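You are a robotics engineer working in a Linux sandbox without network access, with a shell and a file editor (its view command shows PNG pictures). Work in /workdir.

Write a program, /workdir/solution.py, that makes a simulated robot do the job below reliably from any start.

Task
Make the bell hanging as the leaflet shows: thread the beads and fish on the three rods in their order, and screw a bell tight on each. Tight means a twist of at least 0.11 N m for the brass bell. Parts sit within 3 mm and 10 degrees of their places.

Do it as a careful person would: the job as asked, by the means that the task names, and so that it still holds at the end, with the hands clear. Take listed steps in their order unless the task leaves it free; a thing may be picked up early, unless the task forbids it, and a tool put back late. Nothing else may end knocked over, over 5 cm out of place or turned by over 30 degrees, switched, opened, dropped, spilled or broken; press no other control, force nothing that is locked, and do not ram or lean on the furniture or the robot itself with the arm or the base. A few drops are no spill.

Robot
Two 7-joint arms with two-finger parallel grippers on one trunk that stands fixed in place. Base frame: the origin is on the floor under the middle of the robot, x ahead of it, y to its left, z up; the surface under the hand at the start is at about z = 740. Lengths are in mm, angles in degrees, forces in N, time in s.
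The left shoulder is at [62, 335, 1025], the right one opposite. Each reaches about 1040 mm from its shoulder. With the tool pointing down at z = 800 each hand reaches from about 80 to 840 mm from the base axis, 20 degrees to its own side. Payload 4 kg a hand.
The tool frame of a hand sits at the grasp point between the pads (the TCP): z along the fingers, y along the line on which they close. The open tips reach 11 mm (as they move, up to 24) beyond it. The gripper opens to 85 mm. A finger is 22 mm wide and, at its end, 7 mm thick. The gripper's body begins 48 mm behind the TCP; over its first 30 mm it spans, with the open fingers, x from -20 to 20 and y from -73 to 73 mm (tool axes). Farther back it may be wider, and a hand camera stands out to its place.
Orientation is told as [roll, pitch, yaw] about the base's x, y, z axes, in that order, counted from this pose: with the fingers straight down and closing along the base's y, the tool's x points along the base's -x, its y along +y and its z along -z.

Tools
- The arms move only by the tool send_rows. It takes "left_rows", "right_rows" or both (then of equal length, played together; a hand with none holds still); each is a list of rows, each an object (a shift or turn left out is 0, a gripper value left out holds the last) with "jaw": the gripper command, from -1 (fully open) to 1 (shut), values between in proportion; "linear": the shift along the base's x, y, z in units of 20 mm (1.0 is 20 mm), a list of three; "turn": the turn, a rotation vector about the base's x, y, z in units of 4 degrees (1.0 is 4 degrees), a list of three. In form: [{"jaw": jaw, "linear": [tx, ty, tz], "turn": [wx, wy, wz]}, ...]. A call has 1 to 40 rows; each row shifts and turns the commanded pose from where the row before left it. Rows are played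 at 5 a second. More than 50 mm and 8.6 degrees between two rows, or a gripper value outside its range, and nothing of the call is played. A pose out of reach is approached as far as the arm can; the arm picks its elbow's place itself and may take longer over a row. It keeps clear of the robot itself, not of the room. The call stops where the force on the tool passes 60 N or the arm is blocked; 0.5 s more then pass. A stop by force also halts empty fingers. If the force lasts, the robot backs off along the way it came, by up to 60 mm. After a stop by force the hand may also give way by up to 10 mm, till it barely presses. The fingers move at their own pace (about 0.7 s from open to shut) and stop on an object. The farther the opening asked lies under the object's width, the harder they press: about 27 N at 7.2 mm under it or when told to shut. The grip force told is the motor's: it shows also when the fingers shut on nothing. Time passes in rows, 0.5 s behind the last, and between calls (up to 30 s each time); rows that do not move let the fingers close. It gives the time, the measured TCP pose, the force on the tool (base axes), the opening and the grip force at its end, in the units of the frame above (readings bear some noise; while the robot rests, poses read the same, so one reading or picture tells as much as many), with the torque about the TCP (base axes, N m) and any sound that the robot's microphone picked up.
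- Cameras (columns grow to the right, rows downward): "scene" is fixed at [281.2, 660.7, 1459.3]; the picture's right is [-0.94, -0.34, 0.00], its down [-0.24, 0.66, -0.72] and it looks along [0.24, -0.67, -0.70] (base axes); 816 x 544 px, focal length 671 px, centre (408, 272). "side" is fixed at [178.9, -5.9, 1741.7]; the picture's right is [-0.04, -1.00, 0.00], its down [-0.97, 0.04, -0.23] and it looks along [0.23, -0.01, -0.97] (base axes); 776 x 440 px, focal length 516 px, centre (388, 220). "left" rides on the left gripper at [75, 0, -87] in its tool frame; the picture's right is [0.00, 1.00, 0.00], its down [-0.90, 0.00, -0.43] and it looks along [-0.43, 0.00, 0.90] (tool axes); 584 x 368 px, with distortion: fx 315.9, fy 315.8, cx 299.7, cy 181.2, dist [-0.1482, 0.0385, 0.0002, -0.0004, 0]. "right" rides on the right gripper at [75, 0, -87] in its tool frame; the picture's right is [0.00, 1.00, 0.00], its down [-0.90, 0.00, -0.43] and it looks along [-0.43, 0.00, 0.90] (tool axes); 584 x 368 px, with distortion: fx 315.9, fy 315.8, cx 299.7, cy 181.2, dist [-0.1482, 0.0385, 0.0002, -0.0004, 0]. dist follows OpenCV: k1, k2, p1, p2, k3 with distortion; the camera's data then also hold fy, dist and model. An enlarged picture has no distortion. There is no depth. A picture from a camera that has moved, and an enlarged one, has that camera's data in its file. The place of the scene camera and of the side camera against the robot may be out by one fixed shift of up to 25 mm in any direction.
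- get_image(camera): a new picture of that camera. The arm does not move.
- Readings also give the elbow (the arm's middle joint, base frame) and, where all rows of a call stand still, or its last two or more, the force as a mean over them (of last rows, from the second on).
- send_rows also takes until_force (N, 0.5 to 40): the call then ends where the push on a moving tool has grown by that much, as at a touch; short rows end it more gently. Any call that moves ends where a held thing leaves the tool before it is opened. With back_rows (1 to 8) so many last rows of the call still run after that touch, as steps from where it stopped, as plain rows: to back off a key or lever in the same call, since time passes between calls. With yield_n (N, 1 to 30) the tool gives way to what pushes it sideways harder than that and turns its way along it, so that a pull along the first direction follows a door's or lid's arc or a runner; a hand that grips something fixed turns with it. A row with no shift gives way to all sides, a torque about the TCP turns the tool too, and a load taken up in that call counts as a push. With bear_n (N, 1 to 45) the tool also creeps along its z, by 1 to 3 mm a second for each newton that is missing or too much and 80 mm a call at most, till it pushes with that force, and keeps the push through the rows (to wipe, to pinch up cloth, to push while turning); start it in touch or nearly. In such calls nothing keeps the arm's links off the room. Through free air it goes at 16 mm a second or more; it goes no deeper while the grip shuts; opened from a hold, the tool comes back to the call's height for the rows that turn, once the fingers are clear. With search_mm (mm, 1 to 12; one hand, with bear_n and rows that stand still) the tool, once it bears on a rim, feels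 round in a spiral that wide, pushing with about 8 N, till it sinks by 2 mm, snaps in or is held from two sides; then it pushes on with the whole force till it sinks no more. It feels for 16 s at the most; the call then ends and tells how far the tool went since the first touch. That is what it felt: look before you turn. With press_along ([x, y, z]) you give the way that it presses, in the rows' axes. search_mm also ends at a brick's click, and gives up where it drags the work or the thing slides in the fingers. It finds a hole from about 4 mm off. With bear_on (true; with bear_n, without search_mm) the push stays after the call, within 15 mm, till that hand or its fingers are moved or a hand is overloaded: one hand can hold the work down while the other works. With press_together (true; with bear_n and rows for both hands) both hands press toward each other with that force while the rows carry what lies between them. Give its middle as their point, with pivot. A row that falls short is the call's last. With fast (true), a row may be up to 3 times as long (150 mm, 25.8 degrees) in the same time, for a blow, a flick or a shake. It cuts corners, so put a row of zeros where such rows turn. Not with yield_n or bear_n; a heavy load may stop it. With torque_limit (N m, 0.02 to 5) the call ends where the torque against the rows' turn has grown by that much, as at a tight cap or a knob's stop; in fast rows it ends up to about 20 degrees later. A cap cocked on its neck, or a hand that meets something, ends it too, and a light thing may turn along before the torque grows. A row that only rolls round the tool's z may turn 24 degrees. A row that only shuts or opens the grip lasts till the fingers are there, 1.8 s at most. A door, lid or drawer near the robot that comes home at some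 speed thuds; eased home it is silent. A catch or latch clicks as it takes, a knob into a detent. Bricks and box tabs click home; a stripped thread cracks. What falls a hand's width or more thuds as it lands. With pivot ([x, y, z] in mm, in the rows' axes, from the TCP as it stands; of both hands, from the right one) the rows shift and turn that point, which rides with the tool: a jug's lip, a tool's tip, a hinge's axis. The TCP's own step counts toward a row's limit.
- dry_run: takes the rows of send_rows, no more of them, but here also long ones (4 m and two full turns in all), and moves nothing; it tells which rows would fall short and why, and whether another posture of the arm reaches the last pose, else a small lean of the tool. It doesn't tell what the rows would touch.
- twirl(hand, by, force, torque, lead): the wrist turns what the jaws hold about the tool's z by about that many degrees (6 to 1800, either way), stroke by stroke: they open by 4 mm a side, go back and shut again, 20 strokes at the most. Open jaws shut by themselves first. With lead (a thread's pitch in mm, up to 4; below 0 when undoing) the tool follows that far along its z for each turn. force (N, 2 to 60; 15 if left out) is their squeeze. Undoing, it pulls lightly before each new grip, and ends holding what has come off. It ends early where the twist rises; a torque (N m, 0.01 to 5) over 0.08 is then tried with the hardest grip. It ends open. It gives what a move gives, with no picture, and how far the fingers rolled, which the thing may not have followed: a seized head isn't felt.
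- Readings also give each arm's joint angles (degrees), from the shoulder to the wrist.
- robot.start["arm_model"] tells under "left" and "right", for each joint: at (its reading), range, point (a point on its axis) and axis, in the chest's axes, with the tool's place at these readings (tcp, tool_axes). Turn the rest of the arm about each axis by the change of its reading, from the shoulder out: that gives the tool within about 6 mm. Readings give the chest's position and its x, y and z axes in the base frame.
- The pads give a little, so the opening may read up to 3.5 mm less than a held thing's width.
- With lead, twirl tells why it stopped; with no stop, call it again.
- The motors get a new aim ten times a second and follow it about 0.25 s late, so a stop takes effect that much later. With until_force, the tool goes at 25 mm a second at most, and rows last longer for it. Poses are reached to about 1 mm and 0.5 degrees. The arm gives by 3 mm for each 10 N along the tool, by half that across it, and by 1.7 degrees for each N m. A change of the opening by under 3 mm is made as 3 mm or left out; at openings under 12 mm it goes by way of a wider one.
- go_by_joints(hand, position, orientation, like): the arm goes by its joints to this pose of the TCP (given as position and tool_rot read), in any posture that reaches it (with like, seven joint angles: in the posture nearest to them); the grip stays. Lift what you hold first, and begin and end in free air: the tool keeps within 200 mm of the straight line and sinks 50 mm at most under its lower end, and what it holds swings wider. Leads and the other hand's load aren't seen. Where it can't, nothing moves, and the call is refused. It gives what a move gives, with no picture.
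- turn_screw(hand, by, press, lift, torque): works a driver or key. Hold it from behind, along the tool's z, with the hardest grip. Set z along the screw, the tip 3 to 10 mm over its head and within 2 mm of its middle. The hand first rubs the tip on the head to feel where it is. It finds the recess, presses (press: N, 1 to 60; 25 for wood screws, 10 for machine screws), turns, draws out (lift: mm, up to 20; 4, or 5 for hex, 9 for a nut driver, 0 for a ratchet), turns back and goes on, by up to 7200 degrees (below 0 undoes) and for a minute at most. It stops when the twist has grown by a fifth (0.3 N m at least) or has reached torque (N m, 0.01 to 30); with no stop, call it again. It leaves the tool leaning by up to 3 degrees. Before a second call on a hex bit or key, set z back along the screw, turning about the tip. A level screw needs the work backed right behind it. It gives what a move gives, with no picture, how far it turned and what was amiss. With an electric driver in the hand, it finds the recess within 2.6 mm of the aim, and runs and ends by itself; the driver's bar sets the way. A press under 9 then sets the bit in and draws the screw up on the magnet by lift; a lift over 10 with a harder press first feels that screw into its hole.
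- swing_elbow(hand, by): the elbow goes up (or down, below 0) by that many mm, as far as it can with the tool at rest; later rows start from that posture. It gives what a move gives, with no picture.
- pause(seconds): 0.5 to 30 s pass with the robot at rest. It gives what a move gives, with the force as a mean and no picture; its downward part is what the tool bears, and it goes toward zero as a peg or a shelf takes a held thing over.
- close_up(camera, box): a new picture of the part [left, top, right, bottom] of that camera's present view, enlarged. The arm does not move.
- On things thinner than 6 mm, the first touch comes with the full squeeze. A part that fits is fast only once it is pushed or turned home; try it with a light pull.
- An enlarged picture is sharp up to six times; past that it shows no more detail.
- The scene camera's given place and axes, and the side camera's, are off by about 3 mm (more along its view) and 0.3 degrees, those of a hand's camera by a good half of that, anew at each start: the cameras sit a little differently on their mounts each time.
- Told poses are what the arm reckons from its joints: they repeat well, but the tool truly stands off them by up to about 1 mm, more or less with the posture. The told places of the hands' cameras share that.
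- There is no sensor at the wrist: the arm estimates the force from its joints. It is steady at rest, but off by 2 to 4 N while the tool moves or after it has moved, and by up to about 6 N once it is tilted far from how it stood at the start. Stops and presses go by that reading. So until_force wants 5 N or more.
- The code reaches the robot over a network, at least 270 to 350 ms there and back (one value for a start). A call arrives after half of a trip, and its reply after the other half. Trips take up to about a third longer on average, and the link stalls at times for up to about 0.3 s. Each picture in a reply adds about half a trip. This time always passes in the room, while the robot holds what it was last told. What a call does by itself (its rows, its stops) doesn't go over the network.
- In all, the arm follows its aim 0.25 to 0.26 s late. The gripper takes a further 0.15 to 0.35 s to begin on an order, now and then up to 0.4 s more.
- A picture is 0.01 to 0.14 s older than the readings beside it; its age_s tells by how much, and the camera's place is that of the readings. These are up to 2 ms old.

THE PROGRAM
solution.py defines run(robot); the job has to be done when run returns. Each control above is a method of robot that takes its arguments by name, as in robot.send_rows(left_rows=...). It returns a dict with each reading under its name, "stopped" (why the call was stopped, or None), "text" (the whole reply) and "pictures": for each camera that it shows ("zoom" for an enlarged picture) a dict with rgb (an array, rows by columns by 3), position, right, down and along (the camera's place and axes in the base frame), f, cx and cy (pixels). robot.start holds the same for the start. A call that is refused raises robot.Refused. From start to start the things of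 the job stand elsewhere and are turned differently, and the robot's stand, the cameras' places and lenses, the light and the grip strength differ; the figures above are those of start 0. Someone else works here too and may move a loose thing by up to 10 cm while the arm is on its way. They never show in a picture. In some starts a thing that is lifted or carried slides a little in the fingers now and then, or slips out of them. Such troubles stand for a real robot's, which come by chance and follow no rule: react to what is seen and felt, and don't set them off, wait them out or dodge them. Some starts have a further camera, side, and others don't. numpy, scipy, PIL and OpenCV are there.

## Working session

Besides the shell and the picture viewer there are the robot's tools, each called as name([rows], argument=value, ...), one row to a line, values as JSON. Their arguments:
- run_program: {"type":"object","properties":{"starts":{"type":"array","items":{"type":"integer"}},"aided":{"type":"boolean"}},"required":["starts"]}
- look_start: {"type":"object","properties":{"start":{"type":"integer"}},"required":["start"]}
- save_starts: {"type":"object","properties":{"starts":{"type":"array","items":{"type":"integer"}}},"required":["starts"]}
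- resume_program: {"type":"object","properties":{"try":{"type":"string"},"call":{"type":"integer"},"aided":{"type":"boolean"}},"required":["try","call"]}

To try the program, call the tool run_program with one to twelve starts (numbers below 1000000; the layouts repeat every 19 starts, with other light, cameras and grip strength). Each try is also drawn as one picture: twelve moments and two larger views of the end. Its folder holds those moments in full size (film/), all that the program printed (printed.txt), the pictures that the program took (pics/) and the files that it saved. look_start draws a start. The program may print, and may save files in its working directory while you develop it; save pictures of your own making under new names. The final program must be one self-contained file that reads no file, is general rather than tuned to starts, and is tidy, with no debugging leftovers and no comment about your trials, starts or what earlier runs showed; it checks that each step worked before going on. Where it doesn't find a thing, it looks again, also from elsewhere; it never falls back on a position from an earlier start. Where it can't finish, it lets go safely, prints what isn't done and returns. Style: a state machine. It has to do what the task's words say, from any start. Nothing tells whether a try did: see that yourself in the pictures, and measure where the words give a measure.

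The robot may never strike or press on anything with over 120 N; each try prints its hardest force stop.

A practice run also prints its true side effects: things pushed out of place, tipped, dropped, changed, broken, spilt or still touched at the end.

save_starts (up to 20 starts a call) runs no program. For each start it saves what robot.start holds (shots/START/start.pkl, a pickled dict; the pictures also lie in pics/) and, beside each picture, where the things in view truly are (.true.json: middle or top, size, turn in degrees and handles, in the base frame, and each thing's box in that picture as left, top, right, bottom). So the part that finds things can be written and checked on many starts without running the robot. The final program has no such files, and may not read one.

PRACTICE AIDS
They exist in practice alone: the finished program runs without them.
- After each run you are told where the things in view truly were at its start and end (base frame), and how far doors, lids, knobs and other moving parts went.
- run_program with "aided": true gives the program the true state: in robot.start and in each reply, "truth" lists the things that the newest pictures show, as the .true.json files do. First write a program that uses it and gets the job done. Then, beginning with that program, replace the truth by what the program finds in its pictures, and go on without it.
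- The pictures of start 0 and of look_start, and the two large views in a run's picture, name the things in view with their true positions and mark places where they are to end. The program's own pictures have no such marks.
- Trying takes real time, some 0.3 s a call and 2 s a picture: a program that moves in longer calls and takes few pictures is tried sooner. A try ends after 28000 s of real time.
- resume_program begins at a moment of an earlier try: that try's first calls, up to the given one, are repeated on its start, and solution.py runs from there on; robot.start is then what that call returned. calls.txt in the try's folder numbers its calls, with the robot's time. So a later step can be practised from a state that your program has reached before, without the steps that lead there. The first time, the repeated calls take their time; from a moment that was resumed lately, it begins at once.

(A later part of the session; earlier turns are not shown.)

```bash
cd /workdir; cat src/p6_job.py
```

```text
# ---------------------------------------------------------------- the job

STEPS = [("red bead", "left"), ("yellow bead", "middle"), ("red bead", "right"),
         ("green fish", "left"), ("orange fish", "middle"), ("green fish", "right"),
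         ("yellow bead", "left"), ("white bead", "middle"), ("yellow bead", "right"),
         ("blue fish", "middle"), ("red bead", "middle"),
         ("bell", "left"), ("bell", "right"), ("bell", "middle")]
OVERVIEWS = [(380, 40, 5), (450, 150, 15), (330, -60, -5), (450, 0, 25)]       # x, y, pitch
SURVEYS = [[(-150, -100), (60, -100), (60, -300), (-150, -300), (-150, 100), (60, 100), (60, 300), (-150, 300)],
           [(-260, 0), (-50, 0), (150, 0), (150, 220), (100, 440), (-100, 440), (-50, 220), (-260, 220),
            (-260, -220), (-50, -220), (-100, -440), (100, -440), (150, -220)]]  # from the bar's middle
LOOKS = [(0, -8), (0, 5), (30, -8), (180, -8), (0, 20), (30, 5), (-30, 15), (0, 35)]    # yaw, pitch
NUDGES = [(0, 0), (0, 0), (-1.3, 0), (1.3, 0), (0, 1.2), (0, -1.2), (-2.4, 0), (2.4, 0)]   # tool x, y
TIGHT = 0.22                # N m
BELL_TRAVEL = 360 * BELL_SEAT / THREAD_PITCH        # degrees, from caught to tight
FREE_SKEW, CLAMPED_SKEW = 5.0, 7.0      # a fish that is turned more on its rod is set straight
MOST_VISITS = 20            # of one state within one step


class State(Enum):
    READY = auto()
    FIND_BAR = auto()
    CALIBRATE = auto()
    SURVEY = auto()
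    CHOOSE = auto()
    SEARCH = auto()
    LOOK = auto()
    GRASP = auto()
    SET_DOWN = auto()
    AIM = auto()
    THREAD = auto()
    CHECK = auto()
    TIGHTEN = auto()
    INSPECT = auto()
    LOOSEN = auto()
    STRAIGHTEN = auto()
    NEXT = auto()
    RECOVER = auto()
    GIVE_UP = auto()
    FINISH = auto()
    DONE = auto()


# Where the job goes on, with an empty hand, after a move of that state has failed; else at CHOOSE.
TAKE_UP = {State.READY: State.READY, State.FIND_BAR: State.FIND_BAR, State.CALIBRATE: State.READY,
           State.SURVEY: State.SURVEY, State.THREAD: State.CHECK, State.CHECK: State.CHECK,
           **dict.fromkeys((State.TIGHTEN, State.INSPECT, State.LOOSEN, State.STRAIGHTEN), State.INSPECT)}


class Job:
    """The state machine: each state is the method of its name, and returns the state that follows."""

    def __init__(self, robot):
        self.robot = robot
        self.arms = [Arm(robot, side) for side in ("left", "right")]
        self.todo, self.visits, self.failed = list(STEPS), Counter(), None
        self.screwed, self.tight = Counter(), set()
        self.bench, self.planner = None, None
        self.grip, self.hold = None, None
        self.tip, self.release, self.lost_at, self.unseen = None, None, None, 0

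    @property
    def kind(self):
        return self.todo[0][0]

    @property
    def rod(self):
        return self.todo[0][1]

    def run(self):
        state = State.READY
        while state is not State.DONE:
            if self.visits[state] >= MOST_VISITS:
                state = State.GIVE_UP
            self.visits[state] += 1
            try:
                state = getattr(self, state.name.lower())()
            except (Dropped, Blocked, self.robot.Refused) as trouble:
                state = self.after_trouble(state, trouble)
        self.report()

    def after_trouble(self, state, trouble):
        """The state that follows when a move of this one has failed."""
        dropped = isinstance(trouble, Dropped) and self.hold
        if dropped:
            self.hold, self.arm.load = None, np.zeros((0, 3))
            self.lost_at, self.arm.aim = self.arm.pose.p, self.arm.pose
        if state in (State.GIVE_UP, State.FINISH):
            return state if self.visits[state] < 3 else State.DONE
        if state is not State.RECOVER:
            self.failed = state
        if dropped and self.failed is State.THREAD:
            self.put_on_rod()
            return State.CHECK
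        return State.SEARCH if dropped else State.RECOVER

    def report(self):
        for kind, rod in self.todo:
            print(f"Not done: the {kind} on the {rod} rod.")
        for rod in self.slack() if self.bench else ():
            print(f"Not done: the bell on the {rod} rod is not tight.")
        for rod, _, skew in self.bench.skews() if self.bench else ():
            if abs(skew) > 10:
                print(f"Not done: a fish on the {rod} rod stands {abs(skew):.0f} degrees askew.")

    # ------------------------------------------------------------ helpers

    def terrain(self):
        return Terrain(self.bench) if self.bench else None

    def use(self, arm):
        """Makes this the working arm, with the other one out of its way."""
        if arm is not self.arm:
            self.arm.park(self.terrain())
            self.arm = arm
        return arm

    def visit(self, arm, poses):
        """Takes the arm to the first of the poses that it reaches; tells whether there was one."""
        terrain = self.terrain()
        for pose in poses:
            pose = terrain.raised_clear(pose, arm.points())
            if np.isfinite(arm.joints.strain(pose)):
                try:
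                    self.use(arm).fly(pose, terrain)
                    return True
                except OutOfReach:
                    continue
        return False

    def views_over(self, places, turned=0.0):
        """Pictures from above of the places on the table, as far as an arm gets there."""
        views = []
        for place in places:
            point = np.r_[place[:2], MAT_Z]
            for arm in sorted(self.arms, key=lambda arm: -arm.sign * point[1] - 120 * (arm is self.arm)):
                if self.visit(arm, (arm.pose_to_see(point, 350, tool_turn((yaw + more) * arm.sign, pitch), (0, -11))
                                    for more in (turned, 0) for yaw, pitch in LOOKS)):
                    views.append(arm.picture(point, 150))
                    break
        return views

    def let_go(self):
        """Opens the hand and lifts it clear."""
        arm, opening = self.arm, self.hold.opening
        self.hold, arm.load = None, np.zeros((0, 3))
        arm.set_gap(opening)
        arm.line(arm.joints.within_reach(arm.aim.shifted(15 * Z)), 8)

    def measure_hold(self):
        """Looks how the part sits in the hand; tells whether it showed."""
        def fitted(pose, doubt):
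            return Part(self.grip.part.kind, view.tool @ pose).fitted([view], doubt, axes=view.tool.R)

        arm, shape, held = self.arm, self.hold.shape, self.hold.held
        view = arm.picture(arm.pose.to_base(held.p), max(shape.radius + 8, 32))
        part = fitted(held, (1.5, 0.8, 1.5, 1, 8, 1))
        if part.share < 0.6 or shape is FISH:
            slid = (Pose(held.p + [x, 0, z], turn(Y, tilt) @ held.R)
                    for x, z, tilt in product((-4, 0, 4), (0, 4, 8), (-24, -10, 0, 10, 24)))
            part = max(part, *(fitted(pose, (3, 0.8, 3, 2, 12, 2)) for pose in slid), key=lambda part: part.merit)
        if arm.gap < self.hold.width - 6:
            raise Dropped
        if part.share > 0.3:
            self.hold = replace(self.hold, held=view.tool.inverse() @ part.pose)
            arm.load = self.hold.held.to_base(shape.points)
        return part.share > 0.3

    def entered(self):
        """Whether the rod is in the held part's hole, also if the part has slid in the fingers."""
        def depth():
            return self.tip[2] + self.hold.shape.half_height - self.arm.pose.to_base(self.hold.held.p)[2]

        least = 2.5 if self.hold.shape is BELL else 4.5
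        return depth() > least or self.measure_hold() and depth() > least + 1

    def put_on_rod(self):
        """Counts the part as threaded, until it is checked."""
        shape = KINDS[self.kind][0]
        seat = self.bench.seat(self.rod, shape).shifted(BELL_SEAT * Z * (shape is BELL))
        self.bench.stacks[self.rod].append(Part(self.kind, seat))

    def slack(self):
        """The rods with a bell that is not tight."""
        return [rod for rod, stack in self.bench.stacks.items()
                if stack and stack[-1].shape is BELL and rod not in self.tight]

    def askew(self):
        """The fish that are to be set straight, the one that is turned most first."""
        return sorted(((rod, place, skew) for rod, place, skew in self.bench.skews()
                       if abs(skew) > (CLAMPED_SKEW if rod in self.tight else FREE_SKEW)),
                      key=lambda fish: -abs(fish[2]))

    def twirl_bell(self, rod, degrees, calls):
        """Turns the bell on this rod, by that much in each call; tells whether the torque stopped it."""
        arm, tool = self.planner.twirling(self.bench.stacks[rod][-1], self.arm)
        self.use(arm).set_gap(BELL.width + 12)
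        arm.fly(tool.backed(30), self.terrain())
        arm.settle(tool.backed(20))
        if arm.line(arm.aim.backed(-20), 3, until_force=8):
            raise Blocked("the hand met something over the bell")
        for _ in range(calls):
            if np.linalg.norm((arm.pose.p - tool.p) * [1, 1, 0.5]) > 2.5:
                arm.line(Pose(tool.p - Z, turn(swing(arm.aim.R[:, 2], tool.R[:, 2])) @ arm.aim.R))
            stopped = arm.twirl(degrees, TIGHT if degrees > 0 else 3 * TIGHT)
            self.screwed[rod] += arm.reply["fingers rolled"]
            if stopped:
                break
        firm, holder = "torque asked for" in (stopped or ""), self.bench.holder
        crept = holder.to_local(arm.pose.p)[1] - RODS[rod][0]
        if firm and abs(crept) > 1.5:       # the bar slides along its holder as the bell is turned
            arm.set_gap(0)
            arm.line(arm.aim.shifted(-crept * holder.R[:, 1]), 2, until_force=10)
            self.bench.move_bar(holder.at_height(BAR_Z))
        arm.set_gap(BELL.width + 12)
        arm.line(arm.joints.within_reach(arm.aim.shifted(35 * Z)), 8)
        return firm

    # ------------------------------------------------------------ states: getting to know the table

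    def ready(self):
        for arm in self.arms:
            arm.go_home()
            arm.park(None)
        return State.FIND_BAR

    def find_bar(self):
        """Looks for the bar over the whole table: at first, and when it is no longer at its place."""
        x, y, pitch = OVERVIEWS[(self.visits[State.FIND_BAR] - 1) % len(OVERVIEWS)]
        self.arm.fly(Pose(np.array([x, y * self.arm.sign, 1110.0]), tool_turn(0, pitch)), self.terrain())
        bar = find_bar(self.arm.picture())
        if bar is None:
            return State.FIND_BAR
        if self.bench and self.bench.leaflet:
            self.bench.move_bar(bar)
            return State.AIM if self.hold else State.CHOOSE
        self.bench = Bench(bar)
        self.planner = Planner(self.bench, self.arms)
        return State.CALIBRATE

    def calibrate(self):
        for arm in self.arms:
            point, views = self.bench.bar.p + 20 * Z, []
            for yaw, distance in ((10, 360), (100, 290), (190, 360), (280, 290), (10, 250)):
                if self.visit(arm, (arm.pose_to_see(point, distance, tool_turn(yaw * arm.sign, pitch), (0, -8))
                                    for pitch in (0, -15, 15, -30, 30))):
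                    views.append(arm.picture(point, 105))
            if len(views) < 2:
                return State.FIND_BAR
            bar, mount, share = calibrate(self.bench.bar, arm.mount, views)
            if share < 0.45:
                return State.FIND_BAR
            self.bench.bar, arm.mount = levelled(bar, BAR_Z), mount
        return State.SURVEY

    def survey(self):
        middle = self.bench.bar.p
        views = self.views_over([middle[:2] + offset for offset in SURVEYS[0]], 60 * (self.visits[State.SURVEY] - 1))
        if self.visit(self.arm, [Pose(np.array([middle[0] - back, middle[1], 1050.0]), tool_turn(0, 28))
                                 for back in np.roll((130, 30, 80), -self.visits[State.SURVEY])]):
            views.append(self.arm.picture())
        if not self.bench.find_fixtures(views):
            return State.SURVEY
        self.bench.update(views[:-1])
        return State.CHOOSE

    def search(self):
        """Looks for a part that has gone: round where it was lost, then over the whole table."""
        self.arm.set_gap(85)
        if self.lost_at is not None:
            rounds, self.lost_at = [[self.lost_at - 55 * Y, self.lost_at + 55 * Y]], None
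        else:
            rounds = [[self.bench.bar.p[:2] + offset] for offset in SURVEYS[self.visits[State.SEARCH] % 2]]
        for places in rounds:
            self.bench.update(self.views_over(places, 70 * (self.visits[State.SEARCH] // 2 % 4)))
            if sum(part.kind == self.kind for part in self.bench.loose) >= sum(k == self.kind for k, _ in self.todo):
                break
        return State.CHOOSE

    # ------------------------------------------------------------ states: taking a part

    def choose(self):
        """Picks the part to take next: one for the rod, or else a neighbour that is in its way."""
        parts = sorted((part for part in self.bench.loose if part.kind == self.kind),
                       key=lambda part: (part.failures, np.linalg.norm(part.pose.p - self.bench.rod_tip(self.rod))))
        if not parts:
            return State.SEARCH
        grips = []
        for part in parts:
            grips += filter(None, [self.planner.grip(part, self.rod, self.arm)])
            if grips and grips[-1].cost < 4:
                break
        if not grips and self.visits[State.SEARCH]:
            neighbours = [other for other in self.bench.loose if other not in parts
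                          and any(np.linalg.norm(other.pose.p - part.pose.p) < 80 for part in parts)]
            grips += filter(None, (self.planner.grip(part, None, self.arm) for part in neighbours))
        if not grips:
            self.planner.shunned, self.lost_at = [], parts[self.visits[State.SEARCH] % len(parts)].pose.p
            return State.SEARCH
        self.grip = min(grips, key=lambda grip: grip.cost + 6 * grip.part.failures)
        return State.LOOK

    def look(self):
        """Measures the part and its surroundings from two places, and plans the grip anew."""
        arm, part, tool = self.use(self.grip.arm), self.grip.part, self.grip.tool
        point, yaw, views = part.pose.p, tool.lean_and_yaw()[1], []
        arm.set_gap(85)
        if arm.drifted():
            arm.go_home(self.terrain())
        turns = [tool_turn(yaw), tool.R, *(tool_turn(other * arm.sign, pitch) for other, pitch in LOOKS)]
        if self.visit(arm, (arm.pose_to_see(point, 260, R, (14, -16)) for R in turns)):
            views += [arm.picture(point, 115), arm.picture(point, 42)]
        if self.visit(arm, (tool.backed(back) for back in (76, 55))):
            views.append(arm.picture(point, 42))
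        self.bench.update(views)
        part = next((other for other in self.bench.loose if other.kind == part.kind and other.overlaps(part)), None)
        if part is None:
            self.lost_at = point
            return State.CHOOSE if any(other.kind == self.kind for other in self.bench.loose) else State.SEARCH
        self.grip = self.planner.grip(part, self.grip.rod, arm)
        return State.GRASP if self.grip else State.CHOOSE

    def grasp(self):
        arm, part, hold = self.use(self.grip.arm), self.grip.part, self.grip.hold
        self.planner.shunned.append((arm, self.grip.tool))
        arm.set_gap(hold.opening)
        arm.fly(self.grip.tool.backed(35), self.terrain())
        seen = part.fitted([arm.picture(part.pose.p, 42)], (2, 2, 0.5, 2, 2, 3))
        if seen.share < 0.35 or np.linalg.norm(seen.pose.p - part.pose.p) > 3:
            self.planner.shunned.pop()
            return State.LOOK
        tool = self.grip.tool.shifted(0.7 * (seen.pose.p - part.pose.p) * [1, 1, 0])
        arm.line(tool.backed(30))
        arm.line(tool, 4, until_force=10)
        if np.linalg.norm(arm.pose.p - tool.p) < 3.5:
            arm.set_gap(0)
        if not -4.5 < arm.gap - hold.width < 3:
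            part.failures += 1
            arm.set_gap(hold.opening)
            arm.line(tool.backed(35), 10)
            return State.LOOK
        self.planner.shunned.pop()
        self.bench.loose.remove(part)
        self.hold, arm.load = hold, hold.held.to_base(hold.shape.points)
        arm.line(arm.aim.shifted(12 * Z), 6)
        return State.AIM if self.grip.rod else State.SET_DOWN

    def set_down(self):
        """Stands the part on a free spot of the mat, to take it in another way or with the other arm."""
        arm, kind, terrain = self.arm, self.grip.part.kind, self.terrain()
        self.measure_hold()
        pose = self.planner.setting_down(arm, kind, self.hold, self.grip.rod, terrain)
        if pose is None:
            self.hold = self.grip.hold
            pose = self.grip.tool.shifted(Z) @ self.hold.held
        tool = self.hold.tool_for(pose)
        self.planner.shunned.append((arm, tool))
        arm.fly(tool.shifted(15 * Z), terrain)
        self.planner.shunned.pop()
        arm.line(tool, 2, until_force=7)
        self.bench.loose.append(Part(kind, pose, failures=self.grip.part.failures))
        self.let_go()
        return State.CHOOSE

    # ------------------------------------------------------------ states: putting it on its rod

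    def aim(self):
        """Holds the part beside the rod's tip and measures both from that one place."""
        arm, terrain = self.arm, self.terrain()
        pose = self.planner.threading(arm, self.hold, self.rod, terrain)[0] if self.hold.threadable() else None
        tip = self.bench.rod_tip(self.rod)
        if pose is None or not self.visit(arm, [self.hold.hover(pose, tip)]):
            return State.SET_DOWN
        view = arm.picture((arm.pose.to_base(self.hold.held.p) + tip) / 2, 48)
        if not self.measure_hold():
            return State.SET_DOWN
        view.hide(arm.pose.to_base(arm.load), 1.5)
        self.tip = self.bench.sight_tip(self.rod, view)
        if self.tip is None:
            return State.AIM if self.visits[State.AIM] % 2 else State.FIND_BAR
        self.release = self.planner.threading(arm, self.hold, self.rod, self.terrain())[0]
        return State.THREAD if self.release and self.hold.threadable() else State.SET_DOWN

    def thread(self):
        arm, hold = self.arm, self.hold
        touching = hold.tool_for(Pose(self.tip + hold.shape.half_height * Z, self.release.R))
        nudge = NUDGES[(self.visits[State.THREAD] - 1) % len(NUDGES)]
        touching = touching.shifted(touching.R[:, :2] @ nudge * [1, 1, 0])
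        way = self.bench.rod_tip(self.rod)[2] + hold.shape.half_height - self.release.p[2]
        arm.line(arm.joints.within_reach(touching.at_height(arm.aim.p[2])), 15)
        arm.settle(touching.shifted(4 * Z))
        end = arm.aim.at_height(touching.p[2] - way - 1.0 * (hold.shape is BELL))
        stopped = arm.line(end.at_height(max(end.p[2], touching.p[2] - 8)), 1.5, until_force=8)
        if stopped and not self.entered():
            arm.line(arm.aim.at_height(touching.p[2] + 8), 4)
            return State.AIM
        if not stopped and hold.shape is not BELL:
            arm.line(end, 4, until_force=10)
        self.put_on_rod()
        self.let_go()
        return State.CHECK

    def check(self):
        """Looks whether the part sits at its place on the rod; if it does not show, also from other sides."""
        arm, bench, stack = self.arm, self.bench, self.bench.stacks[self.rod]
        seat, yaw = stack[-1].pose.p, arm.pose.lean_and_yaw()[1]
        arm.line(arm.joints.within_reach(arm.aim.at_height(max(arm.aim.p[2], bench.rod_tip(self.rod)[2] + 30))))
        for turned in (0, 70, -70):
            turns = [turn(Z, turned) @ arm.aim.R, tool_turn(yaw + turned),
                     *(tool_turn((other + turned) * arm.sign, pitch) for other, pitch in LOOKS)]
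            self.visit(arm, (arm.pose_to_see(seat, 190, R, (0, -3)) for R in turns))
            view, bar = arm.picture(seat, 48), bench.bar
            bench.move_bar(levelled(bench.sight_bar(view, [self.rod]), BAR_Z))
            if bench.sight_part(self.rod, len(stack) - 1, view):
                if stack[-1].shape is BELL:
                    return State.TIGHTEN
                return State.INSPECT if stack[-1].shape is FISH and self.askew() else State.NEXT
            bench.move_bar(bar)
        stack.pop()
        self.lost_at = seat
        return State.SEARCH

    def tighten(self):
        """Screws a slack bell down until the wrist feels the torque; an early stop is tried again."""
        rod = self.slack()[0]
        stack = self.bench.stacks[rod]
        if self.twirl_bell(rod, 500, 5) and (self.screwed[rod] > 0.8 * BELL_TRAVEL or self.visits[State.TIGHTEN] > 2):
            stack[-1].pose = self.bench.seat(rod, BELL, len(stack) - 1)
            self.tight.add(rod)
        return State.INSPECT

    def inspect(self):
        """Looks over the hanging from the front, for parts that are gone and fish that stand askew."""
        bench, middle = self.bench, self.bench.bar.p + 55 * Z
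        yaw = (0, 20, -20)[self.unseen % 3]
        if not any(self.visit(arm, (arm.pose_to_see(middle, 290, tool_turn(yaw * arm.sign, pitch), (0, -10))
                                    for pitch in (30, 20, 10)))
                   for arm in sorted(self.arms, key=lambda arm: arm is not self.arm)):
            raise OutOfReach("no arm gets in front of the hanging")
        self.arm.set_gap(85)
        bench.move_bar(levelled(bench.sight_bar(self.arm.picture(middle, 95), RODS), BAR_Z))
        missing = [(rod, place) for rod, stack in bench.stacks.items() for place, part in enumerate(stack)
                   if part.shape is not BEAD and not bench.sight_part(rod, place, self.arm.picture(part.pose.p, 48))]
        self.unseen = self.unseen + 1 if missing else 0
        if 0 < self.unseen < 3:
            return State.INSPECT
        if self.kind == "bell" and (self.rod, len(bench.stacks[self.rod]) - 1) in missing and self.rod in self.slack():
            return State.CHECK
        if self.askew() and not missing and self.visits[State.STRAIGHTEN] + self.visits[State.LOOSEN] < 9:
            return State.LOOSEN if self.askew()[0][0] in self.tight else State.STRAIGHTEN
        return State.TIGHTEN if self.slack() else State.NEXT

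    def loosen(self):
        """Eases the bell that clamps a fish askew."""
        rod = self.askew()[0][0]
        self.tight.remove(rod)
        self.twirl_bell(rod, -100, 1)
        return State.INSPECT

    def straighten(self):
        """Pushes a fish on its rod in line with the bar, with both finger tips as a straightedge."""
        rod, place, skew = self.askew()[0]
        stack = self.bench.stacks[rod]
        pose = stack[place].pose @ Pose(0 * Z, turn(Z, np.clip(-skew, -40, 40)))
        arm, before, touching = self.planner.straightening(rod, pose, self.arm)
        self.use(arm).set_gap(STRAIGHTEDGE)
        arm.fly(before, self.terrain())
        touching = touching.shifted(min(0.3 + 0.4 * self.visits[State.STRAIGHTEN], 2) * unit(touching.p - before.p))
        if not arm.line(touching, 2, until_force=6):
            arm.settle(touching)
        stack[place].pose = pose
        arm.line(before, 8)
        return State.INSPECT

    def next(self):
        self.todo.pop(0)
        self.visits.clear()
        self.planner.shunned, self.lost_at, self.unseen = [], None, 0
        return State.CHOOSE if self.todo else State.FINISH

    # ------------------------------------------------------------ states: mishaps and the end

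    def recover(self):
        """Backs off after a move that failed, and takes the step up again."""
        arm = self.arm
        arm.aim = arm.pose
        if not self.hold:
            arm.set_gap(arm.gap + 12)
        arm.line(arm.joints.within_reach(arm.aim.shifted(40 * Z)), 10)
        if self.hold:
            return State.AIM if self.grip.rod else State.SET_DOWN
        return TAKE_UP.get(self.failed, State.CHOOSE)

    def give_up(self):
        """Puts down what the hand holds: on a free spot, or failing that, straight below."""
        if self.hold and self.visits[State.GIVE_UP] == 1:
            self.grip.rod = None
            self.set_down()
        elif self.hold:
            self.arm.line(self.arm.pose.at_height(TABLE_Z), 4, until_force=7)
            self.let_go()
        return State.FINISH

    def finish(self):
        self.arm.park(self.terrain())
        return State.DONE


def run(robot):
    Job(robot).run()
```

```bash
cd /workdir; cat dev/wrap.py dev/hook_drop.py dev/lab.py dev/ed.py dev/step.sh dev/show.py
```

```text
# ======== dev wrapper
import pickle, time, traceback
np.set_printoptions(precision=1, suppress=True, linewidth=250)
LOGF = None
RECORD = []
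CTX = {"state": "", "job": None, "truth": None, "t": 0, "indent": ""}
def log(*a):
    print(*a, file=LOGF, flush=True)
class Spy:
    def __init__(s, robot): s.r = robot; s.start = robot.start; s.Refused = robot.Refused; s.n = 0
    def __getattr__(s, name):
        f = getattr(s.r, name)
        def g(**k):
            s.n += 1
            try: r = f(**k)
            except s.Refused as e:
                log("    REFUSED", name, str(e)[:200]); raise
            CTX["t"] = r.get("t", CTX["t"]); CTX["n"] = s.n
            if "truth" in r and name in ("close_up", "get_image"): CTX["truth"] = r["truth"]
            if name == "dry_run":
                if "fall short" in r["text"]: log("    dry:", r["text"][:200].replace("\n", " "))
            elif r.get("stopped") and not (CTX["state"] == "thread" and "as was asked" in r["stopped"]) or "heard" in r["text"] or name == "twirl":
                side = "left" if "left_rows" in k or k.get("hand") == "left" else "right"
                log("    stop", name, f"#{s.n}", str(r.get("stopped"))[:110], np.array(r[side + "_position"]), np.array(r[side + "_tool_rot"]) if name == "twirl" else "", r[side + "_joint angles"][6] if name == "twirl" else "", np.array(r[side + "_ft_force"]),
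                    {a: r[a] for a in r if a in ("fingers rolled", "strokes", "sound", "heard")}, r["text"][r["text"].find("heard") - 10:][:80] if "heard" in r["text"] else "")
            return r
        return g
_vi = View.__init__
def _vinit(s, picture, tool, gap, mount):
    _vi(s, picture, tool, gap, mount)
    j = CTX["job"]
    d = {k: picture[k] for k in ("f", "cx", "cy", "position", "right", "down", "along")}
    d.update(rgb=cv2.imencode(".jpg", picture["rgb"], [cv2.IMWRITE_JPEG_QUALITY, 97, cv2.IMWRITE_JPEG_SAMPLING_FACTOR, cv2.IMWRITE_JPEG_SAMPLING_FACTOR_444])[1].tobytes(),
             tool_p=tool.p, tool_R=tool.R, gap=gap, mount=(mount.p, mount.R), tag=CTX["state"], truth=CTX["truth"], n=CTX.get("n"), fits=[], side=j.arm.side, step=14 - len(j.todo),
             held=(j.hold.held.p, j.hold.held.R, j.hold.width) if j.hold else None, kind=j.grip.part.kind if j.grip else None,
             bar=(j.bench.bar.p, j.bench.bar.R) if j.bench else None)
    s.rec = d; s.idx = len(RECORD); RECORD.append(d)
View.__init__ = _vinit
def nearest_truth(kind, p):
    T = [t for t in CTX["truth"] or [] if t["name"].split()[-1] == kind.split()[-1]]
    if not T: return ""
    t = min(T, key=lambda t: np.linalg.norm(np.array(t["centre"]) - p))
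    return f"| true d={p - np.array(t['centre'])} yaw {t['yaw']} tilt {t['tilt']}"
def mid(part): return part.pose.to_base([5.75, 0, 0]) if part.shape is FISH else part.pose.p
def tell(part): return f"{part.kind} {mid(part)} tilt {part.tilt():.0f} yaw {heading(part.pose.R[:, 0]):.0f} sh {part.share:.2f}"
_pf = Part.fitted
def _fitted(s, views, doubt, **o):
    r = _pf(s, views, doubt, **o)
    CTX["view"] = views[0]
    if CTX["state"] in ("grasp", "check", "straighten", "inspect") and len(views) == 1 and not views[0].rec["fits"]:
        views[0].rec["fits"].append((r.kind, r.pose.p, r.pose.R))
        log(f"    fit v{views[0].idx}", tell(r), "moved", r.pose.p - s.pose.p, nearest_truth(r.kind, mid(r)))
    return r
Part.fitted = _fitted
_mh = Job.measure_hold
def _measure_hold(s):
    old = s.hold.held
    r = _mh(s); view = CTX["view"]
    new = s.hold.held; part = Part(s.grip.part.kind, view.tool @ new)
    part.share = match([part.shape], part.pose, [view], 0.6).share()
    view.rec["fits"].append((part.kind, part.pose.p, part.pose.R))
    log(f"    hold v{view.idx} gap {s.arm.gap} held", new.p, "d", new.p - old.p, "dturn", turn_of(new.R @ old.R.T), f"slant {s.hold.slant():.0f} sh {part.share:.2f}", nearest_truth(part.kind, mid(part)))
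    return r
Job.measure_hold = _measure_hold
_sr = Bench.sight_tip
def _sight_tip(s, rod, view):
    old = s.rod_tip(rod); r = _sr(s, rod, view)
    view.rec["tip"] = r
    log("    rod", rod, r, "d", None if r is None else r - old)
    return r
Bench.sight_tip = _sight_tip
_sp = Bench.sight_part
def _sight_part(s, rod, place, view):
    r = _sp(s, rod, place, view)
    if not r: log("    NOT SEEN", rod, place, f"v{view.idx}")
    return r
Bench.sight_part = _sight_part
def P2(p): return None if p is None else (p.p.copy(), p.R.copy())
def snap(j):
    b = j.bench; pt = lambda q: (q.kind, P2(q.pose), q.share, q.views, q.failures)
    return dict(state=CTX["state"], n=CTX.get("n", 0), todo=list(j.todo), tight=set(j.tight), arm=j.arm.side, view=len(RECORD),
                arms=[(P2(a.pose), P2(a.mount), a.q, a.gap) for a in j.arms], hold=j.hold and (j.grip.part.kind, P2(j.hold.held), j.hold.width, j.hold.opening),
                bench=b and dict(bar=P2(b.bar), holder=P2(b.holder), mat=P2(b.mat), leaflet=P2(b.leaflet), strips=[P2(q) for q in b.strips],
                                 loose=[pt(q) for q in b.loose], stacks={r: [pt(q) for q in st] for r, st in b.stacks.items()}))
SNAPS = []
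_settle, _line = Arm.settle, Arm.line
def _settle2(s, pose):
    n = CTX["n"]; r = _settle(s, pose); CTX["target"] = pose
    log("    settle calls", CTX["n"] - n, "err(tool)", (s.pose.p - pose.p) @ pose.R, "aim", (s.aim.p - pose.p) @ pose.R, "turn", turn_of(pose.R.T @ s.pose.R)); return r
def _line2(s, pose, step=25.0, **o):
    r = _line(s, pose, step, **o)
    if o and CTX["state"] == "thread":
        t = CTX["target"]; d = s.pose.p - t.p
        log("    descent", "STOP" if r else "ok", f"depth {-d[2] - 4:.1f} lat(tool)", (d * [1, 1, 0]) @ t.R[:, :2], "F", s.reading("ft_force"))
    return r
Arm.settle, Arm.line = _settle2, _line2
_cal = calibrate
def calibrate(bar, mount, views):
    r = _cal(bar, mount, views); log("    cal", len(views), r[0].p, f"{heading(r[0].R[:, 0]):.1f}", r[1].p, turn_of(r[1].R @ mount.R.T), f"{r[2]:.2f}"); return r
def wrap_state(name):
    f = getattr(Job, name)
    def g(s):
        CTX["state"] = name; t0 = time.process_time(); SNAPS.append(snap(s))
        log(f"{name.upper()} #{CTX.get('n', 0)} t={CTX['t']:.0f}", s.todo[0] if s.todo and name in ("choose", "search") else "")
        try: r = f(s)
        except Exception as e:
            log("    EXC", type(e).__name__, e); ODD.append(f"{14 - len(s.todo)}:{name}!{type(e).__name__}"); raise
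        if name in ("choose", "look") and s.grip and r.name in ("LOOK", "GRASP"):
            G = s.grip
            log("   ", tell(G.part), nearest_truth(G.part.kind, mid(G.part)) if name == "look" else "", f"-> {G.arm.side} {G.rod} cost {G.cost:.1f} lean {angle(G.tool.R[:, 2], -Z):.0f} yaw {G.tool.lean_and_yaw()[1]:.0f} slant {G.hold.slant():.0f} w {G.hold.width:.0f}+{G.hold.opening - G.hold.width:.0f} cpu {time.process_time() - t0:.1f}")
        if name in ("survey", "search"): log("    loose", len(s.bench.loose), [(p.kind[:3] + p.kind[-4:], *p.pose.p.round().astype(int).tolist(), round(float(p.share), 2)) for p in s.bench.loose] if len(s.bench.loose) + len(s.bench.threaded()) != 14 else "")
        if r is not None and r.name not in EXPECT.get(name, (r.name,)): log("    !!", name, "->", r.name); ODD.append(f"{14 - len(s.todo)}:{name}>{r.name.lower()}")
        return r
    setattr(Job, name, g)
ODD = []
EXPECT = dict(find_bar=["CALIBRATE"], calibrate=["SURVEY"], survey=["CHOOSE"], choose=["LOOK"], look=["GRASP"], grasp=["AIM"], aim=["THREAD"], thread=["CHECK"], check=["NEXT", "TIGHTEN"], tighten=["INSPECT"], recover=[], search=[], inspect=["NEXT"])
for _s in State:
    if _s.name != "DONE": wrap_state(_s.name.lower())
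def run(robot):
    global LOGF
    LOGF = open("log.txt", "w")
    spy = Spy(robot); job = CTX["job"] = Job(spy)
    try: job.run()
    except Exception:
        log(traceback.format_exc()); print(traceback.format_exc()[-600:])
    finally:
        log("END", CTX["t"]); print(f"t={CTX[chr(116)]:.0f}", " ".join(ODD)[:300])
        pickle.dump(RECORD, open("log.pkl", "wb")); pickle.dump(SNAPS, open("snaps.pkl", "wb"))
        if job.bench: print("skews", [round(k[2]) for k in job.bench.skews()])

# ---- test hook: lets each part fall once near its rod; skips a step that fails
MOST_VISITS = 7
_aim = Job.aim
def _aim2(s):
    r = _aim(s); step = 14 - len(s.todo)
    if r is State.THREAD and not CTX.get(("done", step)) and (s.hold.shape is FISH or step % 2 == 0):
        CTX["done", step] = True
        rng = np.random.default_rng(step + int(s.bench.bar.p[0] + 7 * s.bench.bar.p[1] + 1e4))
        s.arm.line(s.arm.aim.shifted(np.r_[rng.uniform(-15, 15, 2), 5]))
        try: s.arm.set_gap(s.hold.opening + 10)
        except Dropped: pass
        rep = s.robot.pause(seconds=1.5)
        log("    HOOK DROP at", s.arm.pose.to_base(s.hold.held.p) - s.bench.bar.p, "bar", s.bench.bar.p)
        raise Dropped
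    return r
Job.aim = _aim2
_gu = Job.give_up
def _gu2(s):
    _gu(s)
    T = [(t["name"], t["centre"], t["yaw"], t["tilt"]) for t in CTX["truth"] or [] if t["name"].split()[-1] == s.kind.split()[-1]]
    log("    SKIPPED", s.todo[0], T); print("skipped", 14 - len(s.todo))
    s.tight |= set(s.slack())
    return State.NEXT
Job.give_up = _gu2
Job.twirl_bell = lambda s, rod, d, c: s.screwed.update({rod: 2000}) or True
import sys,glob,time; sys.path.insert(0,'/workdir/dev')
from data import *
for f in sorted(glob.glob('/workdir/src/p*.py')): exec(compile(open(f).read(),f,'exec'))
np.set_printoptions(precision=2,suppress=True,linewidth=200)
RUNS=sorted(glob.glob('/workdir/runs/01[01]_*'))
NOERR=Pose(np.zeros(3))
def mk(d,err=NOERR):
    tool=Pose(d['tool_p'],d['tool_R']); m=tool.inverse()@Pose(np.array(d['position'],float),np.array([d['right'],d['down'],d['along']],float).T)
    return View(d,tool,d['gap'],Pose(m.p+err.p,err.R@m.R))
def bar_of(L):
    T=L[0]['truth']; b=[t for t in T if t['name'] in('hanging bar','bar holder')]
    if b: B=np.array(b[0]['centre'])
    else: B=np.array([t for t in T if t['name']=='bell peg strip'][0]['centre'])+[35,290,0]
    B[2]=777; return B
def draw(view,items,k=1):
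    im=cv2.resize((view.rgb*255).astype('u1'),None,fx=k,fy=k,interpolation=cv2.INTER_CUBIC)
    for it in items:
        sh,po=it[:2]
        l=outline(sh,po,view,max(1,4/view.scale(po.p)/k))
        for u,o,s in zip(l.uv,l.outer,view.shows(l.uv)):
            if np.abs(u).max()<3000: cv2.circle(im,tuple(np.round((u+.5)*k-.5).astype(int).tolist()),0 if k==1 else 1,((0,255,255) if o else (255,0,255)) if s else (90,90,255),-1)
        if len(it)>2: cv2.putText(im,it[2],tuple((np.clip(view.project(po.p),-999,1999)*k+[8,-12]).astype(int).tolist()),0,.45,(255,255,255),1)
    return im
def true_pose(t):
    c=np.array(t['centre']); n=t['name'].split()[-1]
    if n=='fish':
        R=turn(Z,t['yaw']); return FISH,Pose(c-5.75*R[:,0],R)
    return {'bead':BEAD,'bell':BELL}[n],Pose(c)
import pickle
CAL=pickle.load(open('/workdir/dev/cal.pkl','rb'))
def mkc(r,d): return mk(d,Pose(*CAL[r,d['side']]))
def pairs(r,L):
    for i,d in enumerate(L):
        if d['tag']=='v1' and i+1<len(L) and L[i+1]['tag']=='v2': yield d['thing'],L[i-1],d,L[i+1]
def kind_of(t):
    n=t['name'].split(); return 'bell' if n[-1]=='bell' else n[0]+' '+n[-1]
def bench_of(r,L):
    b=Bench(Pose(bar_of(L))); ok=b.find_fixtures([mkc(r,d) for d in L if d['tag'] in('survey','leaf')]); assert ok; return b
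def centre_of(p): return p.pose.to_base([5.75,0,0]) if p.shape is FISH else p.pose.p
def all_truth(r):
    from truth import layout
    return [t for t in layout(int(r.split('start')[-1])) if t['name'].split()[-1] in('bead','fish','bell')]
def mkv(d):
    if 'mount' in d: return View(d,Pose(d['tool_p'],d['tool_R']),d['gap'],Pose(*d['mount']))
    return mk(d,Pose(*d['err']))
def restore(S,k):
    def pt(t): return Part(t[0],Pose(*t[1]),t[2],0,t[3],t[4])
    B=S['bench']; b=Bench(Pose(*B['bar']))
    for n in('holder','mat','leaflet'): setattr(b,n,B[n] and Pose(*B[n]))
    b.strips=[Pose(*q) for q in B['strips']]; b.loose=[pt(t) for t in B['loose']]; b.stacks={r:[pt(t) for t in s] for r,s in B['stacks'].items()}
    arms=fake_arms(k)
    for a,(p,m,q,g) in zip(arms,S['arms']): a.pose=a.aim=Pose(*p); a.mount=Pose(*m); a.q=q; a.gap=g
    return b,arms
class FakeRobot:
    def __init__(s,k): s.start=pickle.load(open(f'/workdir/shots/{k%19}/start.pkl','rb'))
def fake_arms(k):
    rb=FakeRobot(k); arms=[Arm(rb,s) for s in('left','right')]
    for a in arms: a.pose=Pose(np.array([360,480.*a.sign,1080]),tool_turn(90*a.sign))
    return arms
def sub(f,*pairs):
    f='/workdir/'+f; s=open(f).read()
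    for a,b in zip(pairs[::2],pairs[1::2]):
        assert s.count(a)==1,(f,s.count(a),a)
        s=s.replace(a,b)
    open(f,'w').write(s)
def cut(f,start,end,new):
    f='/workdir/'+f; s=open(f).read(); i=s.index(start); j=s.index(end,i) if end else len(s)
    open(f,'w').write(s[:i]+new+s[j:])
#!/bin/bash
# step.sh run step : log lines of one step (0-based)
awk -v n=$2 '/^NEXT/{c++} c==n' runs/$1/log.txt | grep -v -E "settle|^(LOOK|GRASP|AIM|THREAD|NEXT|CHECK) " | cut -c1-${3:-190}
# show.py run out idx...   draws recorded views with fits
exec(open('/workdir/dev/lab.py').read())
if __name__=='__main__':
    L=load(sys.argv[1]); ims=[]
    for i in sys.argv[3:]:
        raw=i.endswith('r'); d=L[int(i.rstrip('r'))]; v=mkv(d)
        items=[] if raw else [(KINDS[k][0],Pose(p,R)) for k,p,R in d['fits']]
        if d.get('tip') is not None and not raw: items.append((rod_shape(0,8),Pose(d['tip']-8*Z)))
        im=draw(v,items); cv2.putText(im,f"{i} {d['tag']} {d['side']}",(5,15),0,.5,(255,255,0),1); ims.append(im)
    sheet(ims,sys.argv[2],cols=min(3,len(ims)) if len(ims)!=4 else 2)
```

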